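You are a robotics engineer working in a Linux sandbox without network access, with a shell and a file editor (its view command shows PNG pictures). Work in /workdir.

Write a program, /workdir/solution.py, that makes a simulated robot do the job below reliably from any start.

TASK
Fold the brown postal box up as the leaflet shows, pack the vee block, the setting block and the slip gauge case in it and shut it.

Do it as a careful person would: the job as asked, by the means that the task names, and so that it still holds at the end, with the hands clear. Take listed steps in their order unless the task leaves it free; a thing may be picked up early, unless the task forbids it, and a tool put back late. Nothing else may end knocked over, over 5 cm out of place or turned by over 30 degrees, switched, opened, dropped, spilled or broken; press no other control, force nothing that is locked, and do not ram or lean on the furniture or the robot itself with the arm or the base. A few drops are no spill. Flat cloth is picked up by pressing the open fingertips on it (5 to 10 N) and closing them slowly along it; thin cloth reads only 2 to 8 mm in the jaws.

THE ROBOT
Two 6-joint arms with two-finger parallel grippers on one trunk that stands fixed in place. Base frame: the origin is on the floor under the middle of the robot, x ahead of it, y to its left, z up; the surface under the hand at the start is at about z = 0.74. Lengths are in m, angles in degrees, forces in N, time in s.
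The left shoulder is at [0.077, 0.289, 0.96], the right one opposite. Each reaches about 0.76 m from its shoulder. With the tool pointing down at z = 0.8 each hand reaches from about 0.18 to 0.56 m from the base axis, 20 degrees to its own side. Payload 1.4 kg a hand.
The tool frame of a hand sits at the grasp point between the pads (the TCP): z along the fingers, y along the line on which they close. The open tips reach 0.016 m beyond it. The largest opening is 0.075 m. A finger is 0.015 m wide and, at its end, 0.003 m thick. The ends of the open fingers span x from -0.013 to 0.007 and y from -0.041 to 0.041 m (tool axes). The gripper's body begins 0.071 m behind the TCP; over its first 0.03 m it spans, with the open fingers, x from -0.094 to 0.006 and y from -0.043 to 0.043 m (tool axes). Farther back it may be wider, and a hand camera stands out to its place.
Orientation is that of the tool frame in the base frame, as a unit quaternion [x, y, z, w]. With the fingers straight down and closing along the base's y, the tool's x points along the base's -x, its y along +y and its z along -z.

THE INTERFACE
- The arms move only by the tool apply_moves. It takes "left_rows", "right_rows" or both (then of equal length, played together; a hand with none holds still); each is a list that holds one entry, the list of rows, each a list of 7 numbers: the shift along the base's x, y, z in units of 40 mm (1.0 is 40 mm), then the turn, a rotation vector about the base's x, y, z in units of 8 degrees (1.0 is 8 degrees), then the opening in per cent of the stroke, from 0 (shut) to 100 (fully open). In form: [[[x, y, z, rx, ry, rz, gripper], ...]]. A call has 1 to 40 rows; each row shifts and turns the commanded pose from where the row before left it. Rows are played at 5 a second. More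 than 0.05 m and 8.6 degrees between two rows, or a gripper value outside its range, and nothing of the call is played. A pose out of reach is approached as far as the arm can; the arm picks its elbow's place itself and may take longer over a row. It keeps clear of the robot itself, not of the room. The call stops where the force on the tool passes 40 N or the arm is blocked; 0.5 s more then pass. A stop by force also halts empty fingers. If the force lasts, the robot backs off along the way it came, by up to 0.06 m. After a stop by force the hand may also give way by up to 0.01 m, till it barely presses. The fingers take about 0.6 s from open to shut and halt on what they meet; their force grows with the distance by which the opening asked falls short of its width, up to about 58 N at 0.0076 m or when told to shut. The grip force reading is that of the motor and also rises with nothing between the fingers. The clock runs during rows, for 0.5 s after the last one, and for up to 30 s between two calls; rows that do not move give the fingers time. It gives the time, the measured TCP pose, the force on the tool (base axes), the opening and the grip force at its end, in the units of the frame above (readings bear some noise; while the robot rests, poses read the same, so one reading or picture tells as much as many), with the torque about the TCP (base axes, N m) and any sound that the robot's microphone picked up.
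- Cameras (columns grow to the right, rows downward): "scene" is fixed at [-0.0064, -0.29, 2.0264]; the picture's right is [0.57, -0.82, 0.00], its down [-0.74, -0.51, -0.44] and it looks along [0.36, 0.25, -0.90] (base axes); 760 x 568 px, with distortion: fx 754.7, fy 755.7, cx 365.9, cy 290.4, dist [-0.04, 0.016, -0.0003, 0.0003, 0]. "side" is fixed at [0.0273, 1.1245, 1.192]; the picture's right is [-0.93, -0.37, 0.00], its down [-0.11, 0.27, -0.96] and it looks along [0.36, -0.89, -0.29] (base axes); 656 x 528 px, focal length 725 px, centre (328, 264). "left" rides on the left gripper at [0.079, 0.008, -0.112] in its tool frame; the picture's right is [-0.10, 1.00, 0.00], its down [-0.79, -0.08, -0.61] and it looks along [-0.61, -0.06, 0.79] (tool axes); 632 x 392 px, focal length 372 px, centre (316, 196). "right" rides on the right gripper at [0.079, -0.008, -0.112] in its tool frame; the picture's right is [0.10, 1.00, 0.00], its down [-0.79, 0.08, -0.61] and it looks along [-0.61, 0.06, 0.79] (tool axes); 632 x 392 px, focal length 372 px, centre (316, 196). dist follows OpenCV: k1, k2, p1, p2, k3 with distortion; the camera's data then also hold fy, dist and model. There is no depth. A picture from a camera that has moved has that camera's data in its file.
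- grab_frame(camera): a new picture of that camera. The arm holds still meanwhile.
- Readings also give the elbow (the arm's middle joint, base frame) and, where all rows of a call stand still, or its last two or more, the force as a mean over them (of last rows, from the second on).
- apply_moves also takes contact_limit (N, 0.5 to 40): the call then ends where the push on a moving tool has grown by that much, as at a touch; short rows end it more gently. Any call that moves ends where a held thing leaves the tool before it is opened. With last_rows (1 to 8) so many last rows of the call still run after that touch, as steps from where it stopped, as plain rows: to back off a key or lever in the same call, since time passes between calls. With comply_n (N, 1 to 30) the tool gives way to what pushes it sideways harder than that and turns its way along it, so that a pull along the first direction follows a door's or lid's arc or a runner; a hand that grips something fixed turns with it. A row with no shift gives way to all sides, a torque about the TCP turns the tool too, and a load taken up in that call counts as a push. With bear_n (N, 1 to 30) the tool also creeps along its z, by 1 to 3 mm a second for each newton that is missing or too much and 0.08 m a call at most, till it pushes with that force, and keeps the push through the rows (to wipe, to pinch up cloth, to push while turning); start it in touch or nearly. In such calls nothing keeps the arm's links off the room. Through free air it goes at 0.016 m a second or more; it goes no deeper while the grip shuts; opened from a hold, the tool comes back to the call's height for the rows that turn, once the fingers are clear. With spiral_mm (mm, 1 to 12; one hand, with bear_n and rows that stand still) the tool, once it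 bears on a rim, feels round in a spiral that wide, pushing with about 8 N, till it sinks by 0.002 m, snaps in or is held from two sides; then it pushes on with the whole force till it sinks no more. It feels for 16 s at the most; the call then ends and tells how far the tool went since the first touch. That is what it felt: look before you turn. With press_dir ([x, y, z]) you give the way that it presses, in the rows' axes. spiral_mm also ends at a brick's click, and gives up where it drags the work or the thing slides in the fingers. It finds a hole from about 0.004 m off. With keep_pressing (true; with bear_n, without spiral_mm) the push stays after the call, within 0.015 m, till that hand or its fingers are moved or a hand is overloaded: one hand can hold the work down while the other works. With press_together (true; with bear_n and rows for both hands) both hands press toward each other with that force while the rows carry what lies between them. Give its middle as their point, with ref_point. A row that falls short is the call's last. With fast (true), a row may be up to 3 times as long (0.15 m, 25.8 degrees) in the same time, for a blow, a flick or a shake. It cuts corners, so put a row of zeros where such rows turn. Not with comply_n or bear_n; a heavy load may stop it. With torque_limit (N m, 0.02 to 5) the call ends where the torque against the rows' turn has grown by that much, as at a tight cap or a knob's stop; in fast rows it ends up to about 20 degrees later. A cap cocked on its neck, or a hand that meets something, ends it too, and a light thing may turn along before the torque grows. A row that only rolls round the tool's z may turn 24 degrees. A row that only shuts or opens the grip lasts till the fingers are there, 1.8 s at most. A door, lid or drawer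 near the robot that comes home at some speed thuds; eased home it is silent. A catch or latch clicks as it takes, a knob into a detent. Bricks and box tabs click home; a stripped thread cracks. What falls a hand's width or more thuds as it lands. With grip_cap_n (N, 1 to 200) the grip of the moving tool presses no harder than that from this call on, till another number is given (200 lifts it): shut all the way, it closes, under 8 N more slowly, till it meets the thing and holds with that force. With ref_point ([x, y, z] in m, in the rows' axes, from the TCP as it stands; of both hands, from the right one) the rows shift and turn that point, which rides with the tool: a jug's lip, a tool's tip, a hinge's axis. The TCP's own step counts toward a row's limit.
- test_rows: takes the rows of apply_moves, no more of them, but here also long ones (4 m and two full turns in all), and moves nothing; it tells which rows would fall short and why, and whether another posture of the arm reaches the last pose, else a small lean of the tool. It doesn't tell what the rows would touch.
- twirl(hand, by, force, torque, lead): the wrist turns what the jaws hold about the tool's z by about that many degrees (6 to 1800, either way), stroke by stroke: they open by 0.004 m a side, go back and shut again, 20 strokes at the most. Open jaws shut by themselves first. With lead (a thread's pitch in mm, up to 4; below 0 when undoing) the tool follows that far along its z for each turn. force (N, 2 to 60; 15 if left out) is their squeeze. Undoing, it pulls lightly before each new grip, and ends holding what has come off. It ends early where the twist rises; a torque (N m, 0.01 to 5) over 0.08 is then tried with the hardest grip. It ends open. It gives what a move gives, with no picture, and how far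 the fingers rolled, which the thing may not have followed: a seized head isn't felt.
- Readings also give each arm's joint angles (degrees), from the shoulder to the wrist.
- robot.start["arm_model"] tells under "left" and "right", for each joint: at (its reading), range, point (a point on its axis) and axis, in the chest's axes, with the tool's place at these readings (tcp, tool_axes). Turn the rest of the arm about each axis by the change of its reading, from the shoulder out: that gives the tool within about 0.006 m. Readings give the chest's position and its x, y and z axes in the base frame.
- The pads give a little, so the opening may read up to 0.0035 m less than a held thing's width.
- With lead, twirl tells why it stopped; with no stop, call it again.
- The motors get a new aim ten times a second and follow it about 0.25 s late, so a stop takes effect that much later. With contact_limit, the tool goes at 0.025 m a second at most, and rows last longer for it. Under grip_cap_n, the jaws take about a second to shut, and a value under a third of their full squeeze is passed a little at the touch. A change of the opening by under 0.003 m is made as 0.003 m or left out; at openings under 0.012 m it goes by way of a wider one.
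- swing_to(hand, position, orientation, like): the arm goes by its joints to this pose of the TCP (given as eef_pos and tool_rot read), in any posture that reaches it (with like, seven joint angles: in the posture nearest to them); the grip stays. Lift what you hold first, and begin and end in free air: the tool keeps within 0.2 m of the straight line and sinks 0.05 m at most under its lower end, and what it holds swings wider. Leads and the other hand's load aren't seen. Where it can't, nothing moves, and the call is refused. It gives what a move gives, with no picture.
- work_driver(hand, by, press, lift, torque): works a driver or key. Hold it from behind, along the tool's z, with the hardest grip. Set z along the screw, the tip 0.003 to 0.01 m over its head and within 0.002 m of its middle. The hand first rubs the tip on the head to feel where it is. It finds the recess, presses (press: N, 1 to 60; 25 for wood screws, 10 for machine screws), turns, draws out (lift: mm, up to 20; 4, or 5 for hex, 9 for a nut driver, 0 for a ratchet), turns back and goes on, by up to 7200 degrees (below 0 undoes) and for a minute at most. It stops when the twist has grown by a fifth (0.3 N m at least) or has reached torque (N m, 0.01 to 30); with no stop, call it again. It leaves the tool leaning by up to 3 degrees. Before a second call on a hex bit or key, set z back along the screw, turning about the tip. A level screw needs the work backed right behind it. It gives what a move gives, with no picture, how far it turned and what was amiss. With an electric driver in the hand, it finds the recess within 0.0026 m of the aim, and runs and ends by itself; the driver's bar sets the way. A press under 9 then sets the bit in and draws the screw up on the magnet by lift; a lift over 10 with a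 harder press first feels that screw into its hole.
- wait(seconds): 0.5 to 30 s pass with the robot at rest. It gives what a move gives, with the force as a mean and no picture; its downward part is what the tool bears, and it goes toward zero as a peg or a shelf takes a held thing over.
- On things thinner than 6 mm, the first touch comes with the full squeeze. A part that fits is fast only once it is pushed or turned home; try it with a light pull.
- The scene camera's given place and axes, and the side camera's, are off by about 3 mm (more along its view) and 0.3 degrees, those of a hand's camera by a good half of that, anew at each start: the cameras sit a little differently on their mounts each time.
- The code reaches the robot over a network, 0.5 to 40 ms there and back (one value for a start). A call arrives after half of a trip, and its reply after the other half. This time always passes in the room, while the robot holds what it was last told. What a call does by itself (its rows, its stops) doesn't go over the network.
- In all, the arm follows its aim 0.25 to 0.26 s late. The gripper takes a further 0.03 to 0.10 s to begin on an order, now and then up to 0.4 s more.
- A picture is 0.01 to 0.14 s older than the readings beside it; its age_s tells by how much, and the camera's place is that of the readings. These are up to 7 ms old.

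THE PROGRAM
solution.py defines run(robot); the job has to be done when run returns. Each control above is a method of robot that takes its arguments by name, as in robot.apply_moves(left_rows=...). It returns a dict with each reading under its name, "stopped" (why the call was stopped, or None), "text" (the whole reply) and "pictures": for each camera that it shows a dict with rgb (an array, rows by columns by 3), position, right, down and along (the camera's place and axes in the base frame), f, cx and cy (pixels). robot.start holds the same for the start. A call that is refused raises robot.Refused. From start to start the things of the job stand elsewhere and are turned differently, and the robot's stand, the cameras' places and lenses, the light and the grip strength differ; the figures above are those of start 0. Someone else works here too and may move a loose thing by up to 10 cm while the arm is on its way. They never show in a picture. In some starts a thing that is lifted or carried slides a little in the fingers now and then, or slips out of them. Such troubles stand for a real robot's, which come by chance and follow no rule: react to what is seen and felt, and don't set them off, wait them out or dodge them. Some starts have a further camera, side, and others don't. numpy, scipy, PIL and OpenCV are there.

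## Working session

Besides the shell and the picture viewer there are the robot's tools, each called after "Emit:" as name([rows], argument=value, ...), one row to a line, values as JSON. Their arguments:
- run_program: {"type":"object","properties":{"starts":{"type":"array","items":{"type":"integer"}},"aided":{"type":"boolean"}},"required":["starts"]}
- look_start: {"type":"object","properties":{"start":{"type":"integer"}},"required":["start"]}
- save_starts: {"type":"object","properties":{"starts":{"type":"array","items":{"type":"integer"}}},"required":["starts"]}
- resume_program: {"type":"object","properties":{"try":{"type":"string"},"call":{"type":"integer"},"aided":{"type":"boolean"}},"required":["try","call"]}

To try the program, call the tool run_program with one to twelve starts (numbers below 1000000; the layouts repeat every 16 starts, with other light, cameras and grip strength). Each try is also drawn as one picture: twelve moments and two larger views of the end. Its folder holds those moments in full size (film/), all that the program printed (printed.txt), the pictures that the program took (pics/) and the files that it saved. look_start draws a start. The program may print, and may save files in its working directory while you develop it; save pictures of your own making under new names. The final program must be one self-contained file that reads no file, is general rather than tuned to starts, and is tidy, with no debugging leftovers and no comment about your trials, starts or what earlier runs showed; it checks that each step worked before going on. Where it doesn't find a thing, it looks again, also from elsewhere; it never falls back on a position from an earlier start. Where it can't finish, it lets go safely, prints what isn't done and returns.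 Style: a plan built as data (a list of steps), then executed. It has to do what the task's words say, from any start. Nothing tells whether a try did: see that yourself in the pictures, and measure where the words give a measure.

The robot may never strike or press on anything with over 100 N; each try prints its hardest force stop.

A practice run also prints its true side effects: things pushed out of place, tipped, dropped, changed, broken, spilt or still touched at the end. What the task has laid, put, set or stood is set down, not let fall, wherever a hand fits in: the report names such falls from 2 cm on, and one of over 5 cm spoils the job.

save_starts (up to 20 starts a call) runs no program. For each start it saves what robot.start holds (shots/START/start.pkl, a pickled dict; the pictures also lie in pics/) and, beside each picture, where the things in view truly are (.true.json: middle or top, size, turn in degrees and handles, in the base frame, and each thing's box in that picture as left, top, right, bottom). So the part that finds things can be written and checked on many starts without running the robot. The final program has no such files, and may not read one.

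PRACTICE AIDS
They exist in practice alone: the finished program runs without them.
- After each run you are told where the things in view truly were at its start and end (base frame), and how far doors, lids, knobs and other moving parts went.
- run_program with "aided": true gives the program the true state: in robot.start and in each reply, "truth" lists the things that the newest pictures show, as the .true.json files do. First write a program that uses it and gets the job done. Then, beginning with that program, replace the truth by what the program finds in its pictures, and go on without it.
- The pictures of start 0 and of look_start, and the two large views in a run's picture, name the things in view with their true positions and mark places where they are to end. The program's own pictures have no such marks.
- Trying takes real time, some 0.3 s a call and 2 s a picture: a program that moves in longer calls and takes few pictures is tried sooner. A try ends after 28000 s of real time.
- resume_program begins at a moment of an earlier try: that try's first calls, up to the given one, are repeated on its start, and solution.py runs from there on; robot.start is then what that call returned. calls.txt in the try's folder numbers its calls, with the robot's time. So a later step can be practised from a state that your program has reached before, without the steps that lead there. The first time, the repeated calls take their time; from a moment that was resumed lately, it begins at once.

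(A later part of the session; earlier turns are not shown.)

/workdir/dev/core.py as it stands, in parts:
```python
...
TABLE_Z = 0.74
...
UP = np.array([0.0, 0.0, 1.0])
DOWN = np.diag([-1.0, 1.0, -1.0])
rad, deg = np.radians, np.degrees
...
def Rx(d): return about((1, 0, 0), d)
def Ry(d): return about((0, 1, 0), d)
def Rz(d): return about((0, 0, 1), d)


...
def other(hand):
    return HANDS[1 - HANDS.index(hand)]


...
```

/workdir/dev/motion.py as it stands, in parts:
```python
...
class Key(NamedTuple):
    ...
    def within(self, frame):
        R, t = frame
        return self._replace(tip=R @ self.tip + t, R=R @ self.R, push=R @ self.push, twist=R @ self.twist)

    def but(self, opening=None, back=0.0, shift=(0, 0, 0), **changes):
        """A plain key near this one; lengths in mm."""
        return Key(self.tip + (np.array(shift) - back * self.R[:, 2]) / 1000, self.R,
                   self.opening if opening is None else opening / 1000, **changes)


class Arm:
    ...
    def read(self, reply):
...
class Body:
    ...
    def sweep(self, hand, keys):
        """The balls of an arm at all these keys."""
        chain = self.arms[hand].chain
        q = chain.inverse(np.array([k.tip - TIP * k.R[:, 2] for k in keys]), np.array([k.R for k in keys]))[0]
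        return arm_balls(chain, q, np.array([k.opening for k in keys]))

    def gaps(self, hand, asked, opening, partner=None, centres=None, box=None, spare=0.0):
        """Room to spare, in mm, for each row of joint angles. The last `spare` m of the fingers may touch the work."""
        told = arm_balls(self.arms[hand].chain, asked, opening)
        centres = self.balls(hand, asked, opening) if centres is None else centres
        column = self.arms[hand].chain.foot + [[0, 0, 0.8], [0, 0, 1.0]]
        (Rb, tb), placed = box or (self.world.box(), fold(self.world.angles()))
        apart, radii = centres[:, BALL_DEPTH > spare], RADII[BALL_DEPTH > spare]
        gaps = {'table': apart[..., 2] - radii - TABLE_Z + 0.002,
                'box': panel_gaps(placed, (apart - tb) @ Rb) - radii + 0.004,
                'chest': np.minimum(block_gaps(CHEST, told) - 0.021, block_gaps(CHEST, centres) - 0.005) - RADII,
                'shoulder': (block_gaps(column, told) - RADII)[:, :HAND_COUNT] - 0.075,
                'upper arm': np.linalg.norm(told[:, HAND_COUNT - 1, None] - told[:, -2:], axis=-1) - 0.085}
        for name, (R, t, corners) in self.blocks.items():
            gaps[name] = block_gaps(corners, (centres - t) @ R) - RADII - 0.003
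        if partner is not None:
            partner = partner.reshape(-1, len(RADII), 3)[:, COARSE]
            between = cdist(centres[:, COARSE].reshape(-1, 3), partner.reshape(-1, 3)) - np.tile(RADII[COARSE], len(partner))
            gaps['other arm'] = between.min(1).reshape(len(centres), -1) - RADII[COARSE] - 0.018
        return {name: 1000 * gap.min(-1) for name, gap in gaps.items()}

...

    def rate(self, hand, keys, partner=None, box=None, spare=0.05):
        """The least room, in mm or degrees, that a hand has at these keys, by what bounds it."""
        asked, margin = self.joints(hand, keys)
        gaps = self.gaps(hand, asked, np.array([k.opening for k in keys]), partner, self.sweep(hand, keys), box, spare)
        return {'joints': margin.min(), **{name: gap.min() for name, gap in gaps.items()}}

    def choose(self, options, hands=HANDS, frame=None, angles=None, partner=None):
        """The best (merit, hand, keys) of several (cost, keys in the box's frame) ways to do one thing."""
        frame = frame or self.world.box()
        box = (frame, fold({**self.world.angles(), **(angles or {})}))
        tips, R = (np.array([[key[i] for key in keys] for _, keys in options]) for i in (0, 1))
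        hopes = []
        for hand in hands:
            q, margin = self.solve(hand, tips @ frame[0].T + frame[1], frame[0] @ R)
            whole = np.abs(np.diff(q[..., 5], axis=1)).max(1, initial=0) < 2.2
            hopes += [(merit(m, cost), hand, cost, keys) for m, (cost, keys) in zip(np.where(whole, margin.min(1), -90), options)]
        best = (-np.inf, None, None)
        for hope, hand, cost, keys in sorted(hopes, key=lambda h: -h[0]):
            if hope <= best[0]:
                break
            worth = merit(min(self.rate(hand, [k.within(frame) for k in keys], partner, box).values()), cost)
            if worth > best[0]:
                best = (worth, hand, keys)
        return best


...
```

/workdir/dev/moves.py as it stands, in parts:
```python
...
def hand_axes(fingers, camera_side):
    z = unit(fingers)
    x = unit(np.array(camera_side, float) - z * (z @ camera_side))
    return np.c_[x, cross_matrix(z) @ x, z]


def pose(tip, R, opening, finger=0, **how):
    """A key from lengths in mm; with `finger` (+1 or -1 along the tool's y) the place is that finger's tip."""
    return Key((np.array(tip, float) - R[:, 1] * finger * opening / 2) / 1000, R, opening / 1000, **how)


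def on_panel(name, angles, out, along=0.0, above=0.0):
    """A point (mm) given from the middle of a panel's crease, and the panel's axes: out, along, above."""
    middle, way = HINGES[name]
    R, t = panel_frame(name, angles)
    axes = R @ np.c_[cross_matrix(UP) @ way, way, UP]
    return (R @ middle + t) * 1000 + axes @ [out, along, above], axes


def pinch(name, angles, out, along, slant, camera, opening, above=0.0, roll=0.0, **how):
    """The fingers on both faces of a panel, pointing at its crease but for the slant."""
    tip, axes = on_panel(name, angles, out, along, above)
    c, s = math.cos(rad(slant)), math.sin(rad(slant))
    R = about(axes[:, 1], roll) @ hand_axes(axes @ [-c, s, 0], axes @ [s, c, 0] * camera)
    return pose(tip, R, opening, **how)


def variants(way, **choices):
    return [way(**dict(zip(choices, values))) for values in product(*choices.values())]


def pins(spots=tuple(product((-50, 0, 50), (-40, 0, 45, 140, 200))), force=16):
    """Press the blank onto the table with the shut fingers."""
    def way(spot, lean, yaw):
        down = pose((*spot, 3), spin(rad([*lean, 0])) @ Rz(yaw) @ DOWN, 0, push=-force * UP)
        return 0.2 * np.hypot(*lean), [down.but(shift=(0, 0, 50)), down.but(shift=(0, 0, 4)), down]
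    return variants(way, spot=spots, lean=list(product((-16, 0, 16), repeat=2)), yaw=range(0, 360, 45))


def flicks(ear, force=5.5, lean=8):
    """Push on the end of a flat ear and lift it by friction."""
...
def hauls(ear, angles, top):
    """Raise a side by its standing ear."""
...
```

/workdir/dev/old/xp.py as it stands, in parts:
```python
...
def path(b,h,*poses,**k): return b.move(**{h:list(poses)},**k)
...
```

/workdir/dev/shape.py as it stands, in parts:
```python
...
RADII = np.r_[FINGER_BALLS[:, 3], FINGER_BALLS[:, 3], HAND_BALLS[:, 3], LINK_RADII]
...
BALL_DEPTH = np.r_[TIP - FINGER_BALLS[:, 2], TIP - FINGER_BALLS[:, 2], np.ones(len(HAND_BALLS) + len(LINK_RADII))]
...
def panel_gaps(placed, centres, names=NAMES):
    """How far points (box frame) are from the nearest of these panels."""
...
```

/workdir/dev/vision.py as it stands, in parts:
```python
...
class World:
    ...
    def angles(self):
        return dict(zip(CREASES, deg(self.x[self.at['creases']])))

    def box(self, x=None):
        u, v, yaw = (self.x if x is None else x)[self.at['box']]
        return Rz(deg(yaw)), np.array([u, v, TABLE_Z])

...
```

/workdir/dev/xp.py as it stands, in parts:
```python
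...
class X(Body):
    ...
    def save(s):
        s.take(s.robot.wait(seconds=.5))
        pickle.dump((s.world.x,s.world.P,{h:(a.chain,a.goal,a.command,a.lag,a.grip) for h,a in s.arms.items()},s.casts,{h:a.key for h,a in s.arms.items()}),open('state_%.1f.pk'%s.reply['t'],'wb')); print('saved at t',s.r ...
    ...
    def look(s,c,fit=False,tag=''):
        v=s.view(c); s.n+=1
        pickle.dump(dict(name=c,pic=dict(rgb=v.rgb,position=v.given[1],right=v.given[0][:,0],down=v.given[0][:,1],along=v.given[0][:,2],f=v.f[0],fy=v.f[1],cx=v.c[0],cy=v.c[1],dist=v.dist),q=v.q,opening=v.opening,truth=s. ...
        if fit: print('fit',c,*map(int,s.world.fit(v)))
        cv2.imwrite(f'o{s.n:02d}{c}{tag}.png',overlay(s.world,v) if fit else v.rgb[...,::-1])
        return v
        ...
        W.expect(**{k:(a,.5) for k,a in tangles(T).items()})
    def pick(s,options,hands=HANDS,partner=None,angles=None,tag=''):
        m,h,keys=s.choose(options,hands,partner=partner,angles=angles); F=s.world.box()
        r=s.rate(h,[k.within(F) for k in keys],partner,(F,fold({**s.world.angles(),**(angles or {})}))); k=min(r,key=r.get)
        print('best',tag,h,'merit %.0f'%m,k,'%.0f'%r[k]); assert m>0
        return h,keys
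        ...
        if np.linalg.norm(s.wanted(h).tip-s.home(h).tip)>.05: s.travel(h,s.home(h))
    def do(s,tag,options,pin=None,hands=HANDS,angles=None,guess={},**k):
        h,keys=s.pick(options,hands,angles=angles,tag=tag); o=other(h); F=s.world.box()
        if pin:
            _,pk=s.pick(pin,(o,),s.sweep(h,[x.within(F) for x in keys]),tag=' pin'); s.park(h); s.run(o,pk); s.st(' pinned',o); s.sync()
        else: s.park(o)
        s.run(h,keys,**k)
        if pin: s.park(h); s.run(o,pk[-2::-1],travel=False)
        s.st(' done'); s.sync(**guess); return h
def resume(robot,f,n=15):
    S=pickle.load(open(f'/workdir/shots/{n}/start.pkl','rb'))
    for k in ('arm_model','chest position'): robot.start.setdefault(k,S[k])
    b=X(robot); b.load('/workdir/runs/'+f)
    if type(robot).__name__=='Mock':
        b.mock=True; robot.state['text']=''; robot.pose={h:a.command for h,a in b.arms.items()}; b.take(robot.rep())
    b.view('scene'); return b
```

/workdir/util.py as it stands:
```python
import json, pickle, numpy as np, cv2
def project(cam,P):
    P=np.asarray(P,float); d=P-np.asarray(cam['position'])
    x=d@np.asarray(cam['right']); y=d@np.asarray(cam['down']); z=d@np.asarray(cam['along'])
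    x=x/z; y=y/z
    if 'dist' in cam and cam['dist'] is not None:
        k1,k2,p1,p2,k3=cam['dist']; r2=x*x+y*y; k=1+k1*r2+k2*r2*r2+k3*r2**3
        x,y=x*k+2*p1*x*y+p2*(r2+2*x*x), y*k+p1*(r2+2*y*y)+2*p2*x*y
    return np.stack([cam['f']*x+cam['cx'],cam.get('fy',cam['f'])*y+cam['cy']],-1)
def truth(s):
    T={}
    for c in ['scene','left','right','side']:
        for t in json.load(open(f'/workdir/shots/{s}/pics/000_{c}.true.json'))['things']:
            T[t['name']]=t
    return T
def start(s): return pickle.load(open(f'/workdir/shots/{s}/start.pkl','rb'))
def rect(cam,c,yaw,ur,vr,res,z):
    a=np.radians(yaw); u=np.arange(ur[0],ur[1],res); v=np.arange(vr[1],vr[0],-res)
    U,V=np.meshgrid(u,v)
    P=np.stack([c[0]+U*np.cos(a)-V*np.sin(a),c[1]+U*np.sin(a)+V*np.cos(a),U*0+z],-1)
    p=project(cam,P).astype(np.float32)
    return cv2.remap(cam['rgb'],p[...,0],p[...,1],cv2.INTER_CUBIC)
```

Emit:
resume_program(try="014_start15", call=17, aided=true)

```text
start 15: the program ran to its end; ended at 132 s after 47 calls; force stops 0; side effects: none; picture: runs/028_start15/film.png
truly, at the start (base frame, m): brown postal box middle [0.428, 0.008, 0.741], turned -45.0 degrees; vee block middle [0.608, -0.138, 0.752], turned -61.0 degrees; brown postal box inside top [0.429, 0.009, 0.743], turned -45.0 degrees; setting block middle [0.703, -0.279, 0.75], turned 60.0 degrees; slip gauge case middle [0.664, -0.053, 0.751], turned 60.0 degrees; brown postal box left side middle [0.357, 0.08, 0.741], turned to 0.0 degrees (shut 90.0, open 0.0); brown postal box left front ear middle [0.292, 0.015, 0.741], turned to 0.0 degrees (shut 90.0, open 0.0); brown postal box inner wall middle [0.332, -0.087, 0.741], turned to -0.0 degrees (shut 90.0, open 0.0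); brown postal box right front ear middle [0.434, -0.128, 0.741], turned to 0.0 degrees (shut 90.0, open 0.0); brown postal box left back ear middle [0.422, 0.143, 0.741], turned to 0.0 degrees (shut 90.0, open 0.0); brown postal box wall top middle [0.348, -0.071, 0.741], turned to -0.0 degrees (shut 90.0, open 0.0); brown postal box front wall middle [0.364, -0.056, 0.741], turned to -0.0 degrees (shut 90.0, open 0.0); brown postal box back wall middle [0.493, 0.072, 0.741], turned to -0.0 degrees (shut 90.0, open 0.0); brown postal box right side middle [0.499, -0.063, 0.741], turned to 0.0 degrees (shut 90.0, open 0.0); brown postal box left lid wing middle [0.491, 0.199, 0.741], turned to 0.0 degrees (shut 90.0, open 0.0); brown postal box lid middle [0.554, 0.132, 0.741], turned to -0.0 degrees (shut 90.0, open 0.0)
truly, at the end (base frame, m): brown postal box middle [0.456, 0.064, 0.742], turned -25.0 degrees; vee block middle [0.608, -0.138, 0.752], turned -61.0 degrees; brown postal box inside top [0.457, 0.066, 0.743], turned -25.0 degrees; setting block middle [0.703, -0.279, 0.75], turned 60.0 degrees; slip gauge case middle [0.664, -0.053, 0.751], turned 60.0 degrees; brown postal box right front ear middle [0.508, -0.061, 0.742], turned to 0.0 degrees (shut 90.0, open 0.0); brown postal box wall top middle [0.408, -0.039, 0.742], turned to -0.0 degrees (shut 90.0, open 0.0); brown postal box inner wall middle [0.399, -0.059, 0.743], turned to -0.0 degrees (shut 90.0, open 0.0); brown postal box front wall middle [0.418, -0.018, 0.742], turned to 1.1 degrees (shut 90.0, open 0.0); brown postal box right side middle [0.547, 0.022, 0.742], turned to 0.0 degrees (shut 90.0, open 0.0); brown postal box left front ear middle [0.335, 0.028, 0.764], turned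 to 49.6 degrees (shut 90.0, open 0.0); brown postal box right back ear middle [0.585, 0.103, 0.742], turned to 0.0 degrees (shut 90.0, open 0.0); brown postal box left side middle [0.365, 0.106, 0.747], turned to 17.4 degrees (shut 90.0, open 0.0); brown postal box back wall middle [0.494, 0.146, 0.742], turned to -0.0 degrees (shut 90.0, open 0.0); brown postal box left lid wing middle [0.448, 0.265, 0.742], turned to 1.5 degrees (shut 90.0, open 0.0); brown postal box left back ear middle [0.404, 0.187, 0.747], turned to 0.5 degrees (shut 90.0, open 0.0)
truly, parts that move: brown postal box left side turns from 90 (shut) to 0 (open) degrees: 0 at the start, 0 to 86.6 on the way, 17.4 at the end; brown postal box left front ear turns from 90 (shut) to 0 (open) degrees: 0 at the start, 0 to 100.1 on the way, 49.6 at the end; brown postal box inner wall turns from 90 (shut) to 0 (open) degrees: -0 at the start, -0 to -0 on the way, -0 at the end; brown postal box right front ear turns from 90 (shut) to 0 (open) degrees: 0 at the start, -9.8 to 0.3 on the way, 0 at the end; brown postal box left back ear turns from 90 (shut) to 0 (open) degrees: 0 at the start, 0 to 0.5 on the way, 0.5 at the end; brown postal box wall top turns from 90 (shut) to 0 (open) degrees: -0 at the start, -0 to -0 on the way, -0 at the end; brown postal box front wall turns from 90 (shut) to 0 (open) degrees: -0 at the start, -0 to 1.6 on the way, 1.1 at the end; brown postal box back wall turns from 90 (shut) to 0 (open) degrees: -0 at the start, -0.2 to 5.5 on the way, -0 at the end
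best flick left merit 116 chest 27
best  pin right merit 113 joints 17
 pinned r d(-3,-1,-3) g0 box(-1,-1,1)+0 t0 
 down l d(-1,-1,5) g50 box(0,0,1)+0 t0 
 push l d(-2,7,4) g50 box(1,1,1)-1 t0 
 unload l d(-1,7,3) g50 box(1,1,1)-1 t0 
 40 l d(-2,1,0) g50 box(1,1,2)-1 t1 fe-=30
 up l d(-1,-2,-2) g50 box(1,1,1)-1 t0 fe-=100
 done box(1,1,1)-1 t0 fe-=50
saved at t 52.2
best haul right merit 104 joints 7
 grip r d(1,2,1) g2 box(-2,1,1)+0 t0 fe-=85
 top r d(3,-2,-3) g2 box(5,-2,2)+0 t1 s-=58
 done box(-6,4,1)+1 t0 s-=28 fe-=50
best haul right merit 106 chest 10
 grip r d(2,-1,-1) g2 box(1,-2,1)+0 t0 s-=26 fe-=86
 top r d(4,-4,-3) g2 box(9,-2,2)+0 t1 s-=87
 done box(-4,6,1)+0 t0 s-=44 fe-=50
best flick right merit 116 joints 39
best  pin left merit 116 other arm 20
 pinned l d(-10,-6,4) g0 box(-1,1,31)+1 t22 s-=21 bk=6 lid=2
 down r d(22,-31,-6) g49 box(5,2,5)+1 t3 s-=3 fe+=-7 bk=0 lid=0
 push r d(24,-25,-6) g49 box(2,8,5)+3 t3 
 unload r d(26,-16,-6) g50 box(1,12,6)+6 t4 fe+=-10
 40 r d(24,-26,-8) g50 box(-1,14,17)+6 t11 s-=11 fe+=-3 bk=3
 up r d(31,-26,-9) g50 box(-9,39,16)+17 t11 fr=2
 done box(-4,42,1)+19 t0 s-=17 fe+=-0 bk=-0
saved at t 113.2
best haul right merit 105 box 9
 grip r d(-3,0,-1) g0 box(-3,7,1)+0 t0 
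 top r d(-2,-3,-6) g0 box(-4,7,1)+0 t0 
 done box(-4,7,1)+0 t0 
saved at t 131.8
```

```bash
cd /workdir
python3 - <<'EOF'
s=open('dev/motion.py').read()
s=s.replace("box=None, spare=0.0):","box=None, touch=None):").replace("The last `spare` m of the fingers may touch the work.","The fingers may meet the panels in `touch`.")
s=s.replace("        apart, radii = centres[:, BALL_DEPTH > spare], RADII[BALL_DEPTH > spare]\n","        far = BALL_DEPTH > (0 if touch is None else 0.05)\n        apart, radii = centres[:, far], RADII[far]\n")
s=s.replace("        for name, (R, t, corners) in self.blocks","""        if touch is not None:
            near = ~far & (BALL_DEPTH > 0.005)
            others = [name for name in NAMES if name not in touch]
            gaps['fingers'] = 3 * (panel_gaps(placed, (centres[:, near] - tb) @ Rb, others) - RADII[near])
        for name, (R, t, corners) in self.blocks""")
s=s.replace("box=None, spare=0.05):","box=None, touch=()):").replace("keys), box, spare)","keys), box, touch)")
s=s.replace("angles=None, partner=None):","angles=None, partner=None, touch=()):").replace("partner, box).values()), cost)","partner, box, touch).values()), cost)")
open('dev/motion.py','w').write(s)
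s=open('dev/xp.py').read()
s=s.replace("angles=None,tag=''):","angles=None,tag='',touch=()):").replace("partner=partner,angles=angles)","partner=partner,angles=angles,touch=touch)").replace("**(angles or {})})));","**(angles or {})})),touch);")
s=s.replace("guess={},**k):","guess={},touch=NAMES,**k):").replace("angles=angles,tag=tag);","angles=angles,tag=tag,touch=touch);")
open('dev/xp.py','w').write(s)
EOF
cat >> dev/moves.py <<'EOF'


def sweeps(ear, angles, top=165):
    """Turn an ear in with the shut fingers."""
    su = np.sign(HINGES[ear][0][0])
    outward = su * np.sign(HINGES[ear][1][0])

    def way(lean, tilt, yaw):
        R = Rx(tilt) @ Ry(lean * su) @ Rz(yaw) @ DOWN

        def at(a, above=-5, force=1.3, **how):
            tip, axes = on_panel(ear, {**angles, ear: a}, 34, -2 * outward, above)
            return pose(tip, R, 0, push=force * axes[:, 2], **how)
        first, last = at(angles[ear], -20, 0), at(65, -8, 0)
        return 0.2 * np.hypot(lean - 90 + angles[PANELS[ear][0]], tilt), [
            first.but(back=45), first, *[at(a, pace=0.8) for a in np.linspace(angles[ear] + 10, top, 7)[:-1]],
            at(top, pause=6, note='top'), at(130, -5, 0), at(95, -5, 0), last, last.but(back=45)]
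    return variants(way, lean=(0, 12, 24, 36), tilt=(-24, -12, 0, 12, 24), yaw=(-90, 90))


def wall(front, bend):
    return {'front': front, 'top': bend / 2, 'inner': bend / 2}


def curls(force=6.5):
    """Flick the front up by its edge, take hold of it and bend its two outer creases."""
    def way(u, tilt, camera, top):
        R = Ry(tilt) @ Rx(8) @ hand_axes(-UP, (camera, 0, 0))
        outer = -np.sign(R[1, 1])
        at = lambda v, z, f=0, d=0, **how: pose((u, v, z), R, 40, outer, push=np.array([0, f, -d]), **how)
        edge = lambda front, bend, f, d, **how: at(*on_panel('inner', wall(front, bend), 35.6, 0, -3)[0][1:], f, d, pace=0.6, **how)
        hold = lambda front, bend, g=0, **how: pinch('inner', wall(front, bend), 13, -u, tilt, -camera, g, **how)
        twist = np.array([-0.3, 0, 0])
        return 0.3 * abs(tilt) + 0.25 * (140 - top), [
            at(-159, 45), at(-159, 8, note='settle'), at(-159, -1, 0, 2.5, pace=0.5), at(-152, -1, force, 2.5, pace=0.5),
            at(-152, 1, force, -1, pace=0.4, note='unload'), edge(8, 8, force, -1), edge(18, 18, 5, -1, note='18'), edge(35, 20, 4, -1),
            edge(55, 20, 4, 0, note='55'), hold(55, 20, 40, above=18, push=np.array([0, 4, 0])), hold(55, 20, 14, above=5, pace=0.3, push=np.array([0, 4, 0])),
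            hold(55, 20, pause=2, note='grip'), hold(55, 45, twist=twist),
            hold(30, top - 30, twist=twist, push=-6 * UP, pause=8, note='top'), hold(70, top - 70, twist=twist, pause=4, note='front'),
            hold(40, 50), hold(40, 50, 30, pause=1), hold(40, 50, 30).but(back=45)]
    return variants(way, u=(-14, 0, 14), tilt=(-24, -12, 0, 12, 24), camera=(-1, 1), top=(110, 120, 130, 140))


def tucks(angles):
    """Press the inner wall over the ears and squeeze it home."""
    front, bend = angles['front'], angles['top'] + angles['inner']

    def way(u, tilt, camera):
        def at(front, bend, lean, force, out=22, above=-3.5, opening=30, **how):
            tip, axes = on_panel('inner', wall(front, bend), out, -u, above)
            R = Rx(lean) @ Ry(tilt) @ hand_axes(-UP, (camera, 0, 0))
            return pose(tip, R, opening, np.sign(R[1, 1]), push=force * axes[:, 2], **how)
        first = at(front, bend, 25, 0, above=-16)
        home = pose((u, -68.2, 14), Ry(tilt) @ hand_axes(-UP, (camera, 0, 0)), 0)
        return 0.3 * abs(tilt), [
            first.but(back=40), first, at(front + 25, bend + 12, 25, 2, pace=0.6, note='a'), at(80, 75, 20, 4, above=-2, pace=0.6, note='b'),
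            at(87, 100, 10, 7, above=-1.5, pace=0.6, opening=40, note='c'), at(87, 125, 5, 8, above=-1.5, pace=0.6, opening=36, note='d'),
            at(87, 148, 0, 0, above=-1.5, pace=0.5, opening=28, note='e')._replace(push=-7 * UP),
            home._replace(opening=0.012, pace=0.25, push=-3 * UP, note='f'), home._replace(pause=3, push=-3 * UP, note='squeeze'),
            home.but(26, pause=1), home.but(26, back=55)]
    return variants(way, u=(0,), tilt=(-24, -12, 0, 12, 24), camera=(-1, 1))
EOF
grep -n "52\.[0-9] s" runs/028_start15/calls.txt
cat > solution.py <<'EOF'
import sys; sys.path.insert(0,'/workdir/dev')
from xp import *
def run(robot):
    b=resume(robot,'028_start15/state_52.2.pk'); A=b.world.angles
    b.do('haul',hauls('front ear-',A(),60),guess={'side-':28}); b.do('haul',hauls('front ear-',A(),94),guess={'side-':45})
    b.do('flick',flicks('front ear+',4.5),pins(list(product((-50,0,50),(-90,-40,0,45,140)))))
    b.do('haul',hauls('front ear+',A(),72),cap=20,guess={'side+':34}); b.do('haul',hauls('front ear+',A(),94),cap=20,guess={'side+':45}); b.save()
    for n in ('back ear-','back ear+'): b.do('sweep',sweeps(n,A()),pins(list(product((-30,0,30),(-90,-40,0)))),guess={n:90})
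    b.save()
    b.do('curl',curls(),pins(list(product((-25,0,25),(0,20,40)))),guess=wall(40,50)); b.look('scene'); b.save()
    b.do('tuck',tucks(A()),pins(list(product((-25,0,25),(40,60,130))))); b.look('scene'); b.save()
EOF
python3 dev/mock.py 15
```

```text
34:34 52.2 s wait
best haul right merit 104 joints 7
best haul right merit 105 chest 7
best flick right merit 116 joints 40
best  pin left merit 116 joints 24
best haul right merit 111 box 14
best haul right merit 111 box 19
best sweep left merit 114 joints 21
best  pin right merit 116 fingers 30
best sweep right merit -22 joints -22
eep',sweeps(n,A()),pins(list(product((-30,0,30),(-90,-40,0)))),guess={n:90})
                                        ~~~~^^^^^^^^^^^^^^^^^^^^^^^^^^^^^^^^^^^^^^^^^^^^^^^^^^^^^^^^^^^^^^^^^^^^^^^^^^^^^^^^
  File "/workdir/dev/xp.py", line 72, in do
    h,keys=s.pick(options,hands,angles=angles,tag=tag,touch=touch); o=other(h); F=s.world.box()
           ~~~~~~^^^^^^^^^^^^^^^^^^^^^^^^^^^^^^^^^^^^^^^^^^^^^^^^^
  File "/workdir/dev/xp.py", line 56, in pick
    print('best',tag,h,'merit %.0f'%m,k,'%.0f'%r[k]); assert m>0
                                                             ^^^
AssertionError
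```

```bash
cd /workdir; cat >> dev/moves.py <<'EOF'


def frame_at(x, y, yaw):
    return Rz(deg(yaw)), np.array([x, y, TABLE_Z])


def slides(angles, now, goal, walls=('side-', 'side+')):
    """Slide the box from one (x, y, yaw) to another by a standing wall."""
    R, t = frame_at(*now)
    frames = [(R.T @ a, R.T @ (b - t)) for a, b in (frame_at(*z) for z in np.linspace(now, goal, 5)[1:])]

    def way(name, along, slant, camera, steep):
        at = lambda g, **how: pinch(name, {**angles, name: angles[name] + steep}, 18, along, slant, camera, g, **how)
        last = at(30, pause=1).within(frames[-1])
        return 0.1 * abs(slant) + 0.1 * steep, [at(30).but(back=45), at(30), at(0, pause=2, note='grip'),
                                                *[at(0).within(f) for f in frames], at(0, pause=1).within(frames[-1]), last, last.but(back=45)]
    return variants(way, name=walls, along=(-35, 0, 35), slant=range(-45, 46, 15), camera=(-1, 1), steep=(0, 15, 30))
EOF
cat >> dev/xp.py <<'EOF'
def slide(b,x,y,yaw,**k):
    g=np.array([x,y,rad(yaw)]); b.do('slide',slides(b.world.angles(),b.world.x[:3].copy(),g,**k))
    if b.mock: b.world.x[:3]=g
    print('box at',b.world.x[:2]*1000,round(deg(b.world.x[2])))
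EOF
sed -i "s/^    for n in ('back ear-'/    slide(b,.39,.04,-45)\n&/" solution.py; python3 dev/mock.py 15 | tail -n +7
```

```text
best slide left merit 113 joints 23
best sweep left merit 112 joints 20
best  pin right merit 116 fingers 30
best sweep right merit 106 joints 17
best  pin left merit 109 chest 13
best curl left merit 114 joints 14
best  pin right merit -48 other arm -48
duct((-25,0,25),(0,20,40)))),guess=wall(40,50)); b.look('scene'); b.save()
    ~~~~^^^^^^^^^^^^^^^^^^^^^^^^^^^^^^^^^^^^^^^^^^^^^^^^^^^^^^^^^^^^^^^^^^^^^^^^^^^^
  File "/workdir/dev/xp.py", line 74, in do
    _,pk=s.pick(pin,(o,),s.sweep(h,[x.within(F) for x in keys]),tag=' pin'); s.park(h); s.run(o,pk); s.st(' pinned',o); s.sync()
         ~~~~~~^^^^^^^^^^^^^^^^^^^^^^^^^^^^^^^^^^^^^^^^^^^^^^^^^^^^^^^^^^^^
  File "/workdir/dev/xp.py", line 56, in pick
    print('best',tag,h,'merit %.0f'%m,k,'%.0f'%r[k]); assert m>0
                                                             ^^^
AssertionError
```

```bash
cd /workdir; python3 - <<'EOF'
s=open('dev/moves.py').read()
a=s.index("def curls"); b=s.index("def tucks")
s=s[:a]+'''def raises(force=6.5):
    """Flick the front up by its edge."""
    def way(u, tilt, camera, lean):
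        R = Ry(tilt) @ Rx(lean) @ hand_axes(-UP, (camera, 0, 0))
        outer = -np.sign(R[1, 1])
        at = lambda v, z, f=0, d=0, **how: pose((u, v, z), R, 50, outer, push=np.array([0, f, -d]), **how)
        edge = lambda front, bend, f, d, out=35.6, **how: at(*on_panel('inner', wall(front, bend), out, 0, -2)[0][1:], f, d, pace=0.6, **how)
        return 0.3 * abs(tilt) + 0.3 * lean, [
            at(-159, 45), at(-159, 8, note='settle'), at(-159, -1, 0, 2.5, pace=0.5), at(-152, -1, force, 2.5, pace=0.5),
            at(-152, 1, force, -1, pace=0.4, note='unload'), edge(8, 8, force, -1), edge(18, 18, 5, -1, note='18'), edge(35, 20, 4, -1),
            edge(55, 20, 4, 0, note='55'), edge(72, 20, 4, 0, 28), edge(92, 20, 4, 0, 22, pause=4, note='92'), edge(40, 0, 0, 0, 28), at(-145, 45), at(-145, 80)]
    return variants(way, u=(-14, 0, 14), tilt=(-24, -12, 0, 12, 24), camera=(-1, 1), lean=(8, 16))


def curls(angles):
    """Take hold of the inner wall and bend its two creases."""
    def way(u, tilt, camera, top):
        hold = lambda front, bend, g=0, **how: pinch('inner', wall(front, bend), 13, -u, tilt, -camera, g, **how)
        twist = np.array([-0.3, 0, 0])
        first = hold(angles['front'], angles['top'] + angles['inner'], 36, roll=10)
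        return 0.2 * abs(tilt) + 0.4 * (140 - top), [
            first.but(back=45), first, first.but(0, pause=2, note='grip'), hold(55, 45, twist=twist),
            hold(30, top - 30, twist=twist, push=-6 * UP, pause=8, note='top'), hold(70, top - 70, twist=twist, pause=4, note='front'),
            hold(45, 50), hold(45, 50, 30, pause=1), hold(45, 50, 30).but(back=45)]
    return variants(way, u=(-30, 0, 30), tilt=(-36, -24, -12, 0, 12, 24, 36), camera=(-1, 1), top=(110, 120, 130, 140))


'''+s[b:]
open('dev/moves.py','w').write(s)
s=open('dev/xp.py').read()
s=s.replace("        h,keys=s.pick(options,hands,angles=angles,tag=tag,touch=touch);","""        if pin and len(hands)>1:
            def both(h):
                m,_,keys=s.choose(options,(h,),angles=angles,touch=touch)
                return min(m,s.choose(pin,(other(h),),partner=s.sweep(h,[x.within(s.world.box()) for x in keys]))[0]) if m>0 else m
            hands=(max(hands,key=both),)
        h,keys=s.pick(options,hands,angles=angles,tag=tag,touch=touch);""")
open('dev/xp.py','w').write(s)
s=open('solution.py').read()
s=s.replace("b.do('curl',curls(),pins(list(product((-25,0,25),(0,20,40)))),guess=wall(40,50))","b.do('raise',raises(),pins(list(product((-25,0,25),(0,20,40)))),guess=wall(45,0)); b.save(); b.do('curl',curls(A()),guess=wall(45,50))")
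open('solution.py','w').write(s)
EOF
time python3 dev/mock.py 15 | tail -n +12
```

```text
best raise right merit 114 joints 25
best  pin left merit 109 other arm 12
best curl left merit 114 joints 18
best tuck right merit -5 box -5
/solution.py", line 12, in run
    b.do('tuck',tucks(A()),pins(list(product((-25,0,25),(40,60,130))))); b.look('scene'); b.save()
    ~~~~^^^^^^^^^^^^^^^^^^^^^^^^^^^^^^^^^^^^^^^^^^^^^^^^^^^^^^^^^^^^^^^
  File "/workdir/dev/xp.py", line 77, in do
    h,keys=s.pick(options,hands,angles=angles,tag=tag,touch=touch); o=other(h); F=s.world.box()
           ~~~~~~^^^^^^^^^^^^^^^^^^^^^^^^^^^^^^^^^^^^^^^^^^^^^^^^^
  File "/workdir/dev/xp.py", line 56, in pick
    print('best',tag,h,'merit %.0f'%m,k,'%.0f'%r[k]); assert m>0
                                                             ^^^
AssertionError

real	0m9.885s
user	0m10.044s
sys	0m0.044s
```

```bash
cd /workdir; sed -i "s/(40,60,130)))))/(40,60,130)))),angles=wall(90,180))/" solution.py;  python3 dev/mock.py 15 | tail -n 3
```

```text
best tuck right merit 114 joints 14
best  pin left merit 116 joints 24
mock ok 205.79999999999998 85
```

Emit:
resume_program(try="028_start15", call=34, aided=true)

```text
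start 15: the program crashed; ended at 132 s after 29 calls; force stops 0; side effects: none; picture: runs/029_start15/film.png
truly, at the start (base frame, m): brown postal box middle [0.428, 0.008, 0.741], turned -45.0 degrees; vee block middle [0.608, -0.138, 0.752], turned -61.0 degrees; brown postal box inside top [0.429, 0.009, 0.743], turned -45.0 degrees; setting block middle [0.703, -0.279, 0.75], turned 60.0 degrees; slip gauge case middle [0.664, -0.053, 0.751], turned 60.0 degrees; brown postal box left side middle [0.357, 0.08, 0.741], turned to 0.0 degrees (shut 90.0, open 0.0); brown postal box left front ear middle [0.292, 0.015, 0.741], turned to 0.0 degrees (shut 90.0, open 0.0); brown postal box inner wall middle [0.332, -0.087, 0.741], turned to -0.0 degrees (shut 90.0, open 0.0); brown postal box right front ear middle [0.434, -0.128, 0.741], turned to 0.0 degrees (shut 90.0, open 0.0); brown postal box left back ear middle [0.422, 0.143, 0.741], turned to 0.0 degrees (shut 90.0, open 0.0); brown postal box wall top middle [0.348, -0.071, 0.741], turned to -0.0 degrees (shut 90.0, open 0.0); brown postal box front wall middle [0.364, -0.056, 0.741], turned to -0.0 degrees (shut 90.0, open 0.0); brown postal box back wall middle [0.493, 0.072, 0.741], turned to -0.0 degrees (shut 90.0, open 0.0); brown postal box right side middle [0.499, -0.063, 0.741], turned to 0.0 degrees (shut 90.0, open 0.0); brown postal box left lid wing middle [0.491, 0.199, 0.741], turned to 0.0 degrees (shut 90.0, open 0.0); brown postal box lid middle [0.554, 0.132, 0.741], turned to -0.0 degrees (shut 90.0, open 0.0)
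truly, at the end (base frame, m): brown postal box middle [0.442, 0.043, 0.742], turned -40.0 degrees; vee block middle [0.608, -0.138, 0.752], turned -61.0 degrees; brown postal box inside top [0.443, 0.044, 0.743], turned -40.0 degrees; setting block middle [0.703, -0.279, 0.75], turned 60.0 degrees; slip gauge case middle [0.664, -0.053, 0.751], turned 60.0 degrees; brown postal box right front ear middle [0.46, -0.092, 0.745], turned to 7.4 degrees (shut 90.0, open 0.0); brown postal box inner wall middle [0.355, -0.061, 0.742], turned to -0.0 degrees (shut 90.0, open 0.0); brown postal box wall top middle [0.369, -0.044, 0.742], turned to -0.0 degrees (shut 90.0, open 0.0); brown postal box front wall middle [0.383, -0.027, 0.742], turned to 0.2 degrees (shut 90.0, open 0.0); brown postal box right side middle [0.519, -0.022, 0.742], turned to 0.8 degrees (shut 90.0, open 0.0); brown postal box left front ear middle [0.325, 0.031, 0.768], turned to 49.6 degrees (shut 90.0, open 0.0); brown postal box left side middle [0.369, 0.103, 0.755], turned to 45.5 degrees (shut 90.0, open 0.0); brown postal box right back ear middle [0.576, 0.047, 0.742], turned to 0.2 degrees (shut 90.0, open 0.0); brown postal box back wall middle [0.5, 0.112, 0.742], turned to -0.0 degrees (shut 90.0, open 0.0); brown postal box left back ear middle [0.427, 0.172, 0.755], turned to 0.0 degrees (shut 90.0, open 0.0); brown postal box left lid wing middle [0.486, 0.238, 0.742], turned to 0.0 degrees (shut 90.0, open 0.0)
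truly, parts that move: brown postal box left side turns from 90 (shut) to 0 (open) degrees: 0 at the start, 0 to 90.1 on the way, 45.5 at the end; brown postal box left front ear turns from 90 (shut) to 0 (open) degrees: 0 at the start, 0 to 100.1 on the way, 49.6 at the end; brown postal box inner wall turns from 90 (shut) to 0 (open) degrees: -0 at the start, -0 to -0 on the way, -0 at the end; brown postal box right front ear turns from 90 (shut) to 0 (open) degrees: 0 at the start, 0 to 11.7 on the way, 7.4 at the end; brown postal box left back ear turns from 90 (shut) to 0 (open) degrees: 0 at the start, 0 to 0 on the way, 0 at the end; brown postal box wall top turns from 90 (shut) to 0 (open) degrees: -0 at the start, -0 to -0 on the way, -0 at the end; brown postal box front wall turns from 90 (shut) to 0 (open) degrees: -0 at the start, -0 to 0.2 on the way, 0.2 at the end; brown postal box back wall turns from 90 (shut) to 0 (open) degrees: -0 at the start, -0.3 to 0.3 on the way, -0 at the end
best haul right merit 104 joints 7
 grip r d(2,2,1) g2 box(-2,1,1)+0 t0 fe-=85
 top r d(3,-3,-3) g2 box(4,-3,2)+0 t1 s-=58
 done box(-6,5,0)+1 t0 s-=28 fe-=50
best haul right merit 104 box 8
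 grip r d(2,-0,-0) g2 box(-2,-1,1)+0 t0 s-=26 fe-=86
 top r d(4,-5,-4) g2 box(8,-2,3)+0 t2 s-=90 fe-=84
 done box(-8,4,1)+0 t0 s-=46 fe-=50
best flick right merit 116 joints 39
best  pin left merit 116 joints 27
 pinned l d(-4,-6,5) g0 box(0,0,0)+0 t0 
 down r d(0,-5,-2) g50 box(0,0,0)+0 t0 
 push r d(0,7,-0) g50 box(1,1,0)+0 t0 
 unload r d(1,9,1) g50 box(1,1,0)+0 t0 fe+=2
 40 r d(3,7,1) g50 box(1,1,0)+1 t0 fe+=10
 up r d(1,6,-1) g50 box(1,1,0)+1 t0 
 done box(1,1,1)+1 t0 
best haul right merit 111 box 14
 grip r d(-1,-1,-2) g1 box(-2,22,1)+4 t0 fe+=12
 top r d(-1,-5,-5) g1 box(-2,23,1)+4 t0 fe+=7
 done box(-2,23,1)+4 t0 
best haul right merit -11 table -11
Traceback (most recent call last):
  File "solution.py", line 7, in run
    b.do('haul',hauls('front ear+',A(),72),cap=20,guess={'side+':34}); b.do('haul',hauls('front ear+',A(),94),cap=20,guess={'side+':45}); b.save()
                                                                       ~~~~^^^^^^^^^^^^^^^^^^^^^^^^^^^^^^^^^^^^^^^^^^^^^^^^^^^^^^^^^^^^^
  File "/workdir/dev/xp.py", line 77, in do
    h,keys=s.pick(options,hands,angles=angles,tag=tag,touch=touch); o=other(h); F=s.world.box()
           ~~~~~~^^^^^^^^^^^^^^^^^^^^^^^^^^^^^^^^^^^^^^^^^^^^^^^^^
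  File "/workdir/dev/xp.py", line 56, in pick
    print('best',tag,h,'merit %.0f'%m,k,'%.0f'%r[k]); assert m>0
                                                             ^^^
AssertionError
```

```bash
cd /workdir && ls && ls dev dev/old runs && cat solution.py
```

```text
dev
geo.py
pics
runs
shots
solution.py
start0
util.py
v
dev:
__pycache__
core.py
feas.py
maps.py
mock.py
model.py
mont.py
motion.py
moves.py
old
shape.py
vision.py
xp.py

dev/old:
bot.py
cal0.py
fing0.py
fing1.py
fit0.py
kin.py
motion.py
shape.py
xp.py
xq.py

runs:
002_start7
003_start7
004_start13
004_start14
005_start11
006_start7
007_start12
008_start12
009_start12
010_start12
011_start12
012_start12
013_start12
014_start15
015_start15
016_start15
017_start15
018_start15
019_start15
020_start15
021_start15
022_start15
023_start15
024_start15
025_start15
026_start15
027_start15
028_start15
029_start15
import sys; sys.path.insert(0,'/workdir/dev')
from xp import *
def run(robot):
    b=resume(robot,'028_start15/state_52.2.pk'); A=b.world.angles
    b.do('haul',hauls('front ear-',A(),60),guess={'side-':28}); b.do('haul',hauls('front ear-',A(),94),guess={'side-':45})
    b.do('flick',flicks('front ear+',4.5),pins(list(product((-50,0,50),(-90,-40,0,45,140)))))
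    b.do('haul',hauls('front ear+',A(),72),cap=20,guess={'side+':34}); b.do('haul',hauls('front ear+',A(),94),cap=20,guess={'side+':45}); b.save()
    slide(b,.39,.04,-45)
    for n in ('back ear-','back ear+'): b.do('sweep',sweeps(n,A()),pins(list(product((-30,0,30),(-90,-40,0)))),guess={n:90})
    b.save()
    b.do('raise',raises(),pins(list(product((-25,0,25),(0,20,40)))),guess=wall(45,0)); b.save(); b.do('curl',curls(A()),guess=wall(45,50)); b.look('scene'); b.save()
    b.do('tuck',tucks(A()),pins(list(product((-25,0,25),(40,60,130)))),angles=wall(90,180)); b.look('scene'); b.save()
```

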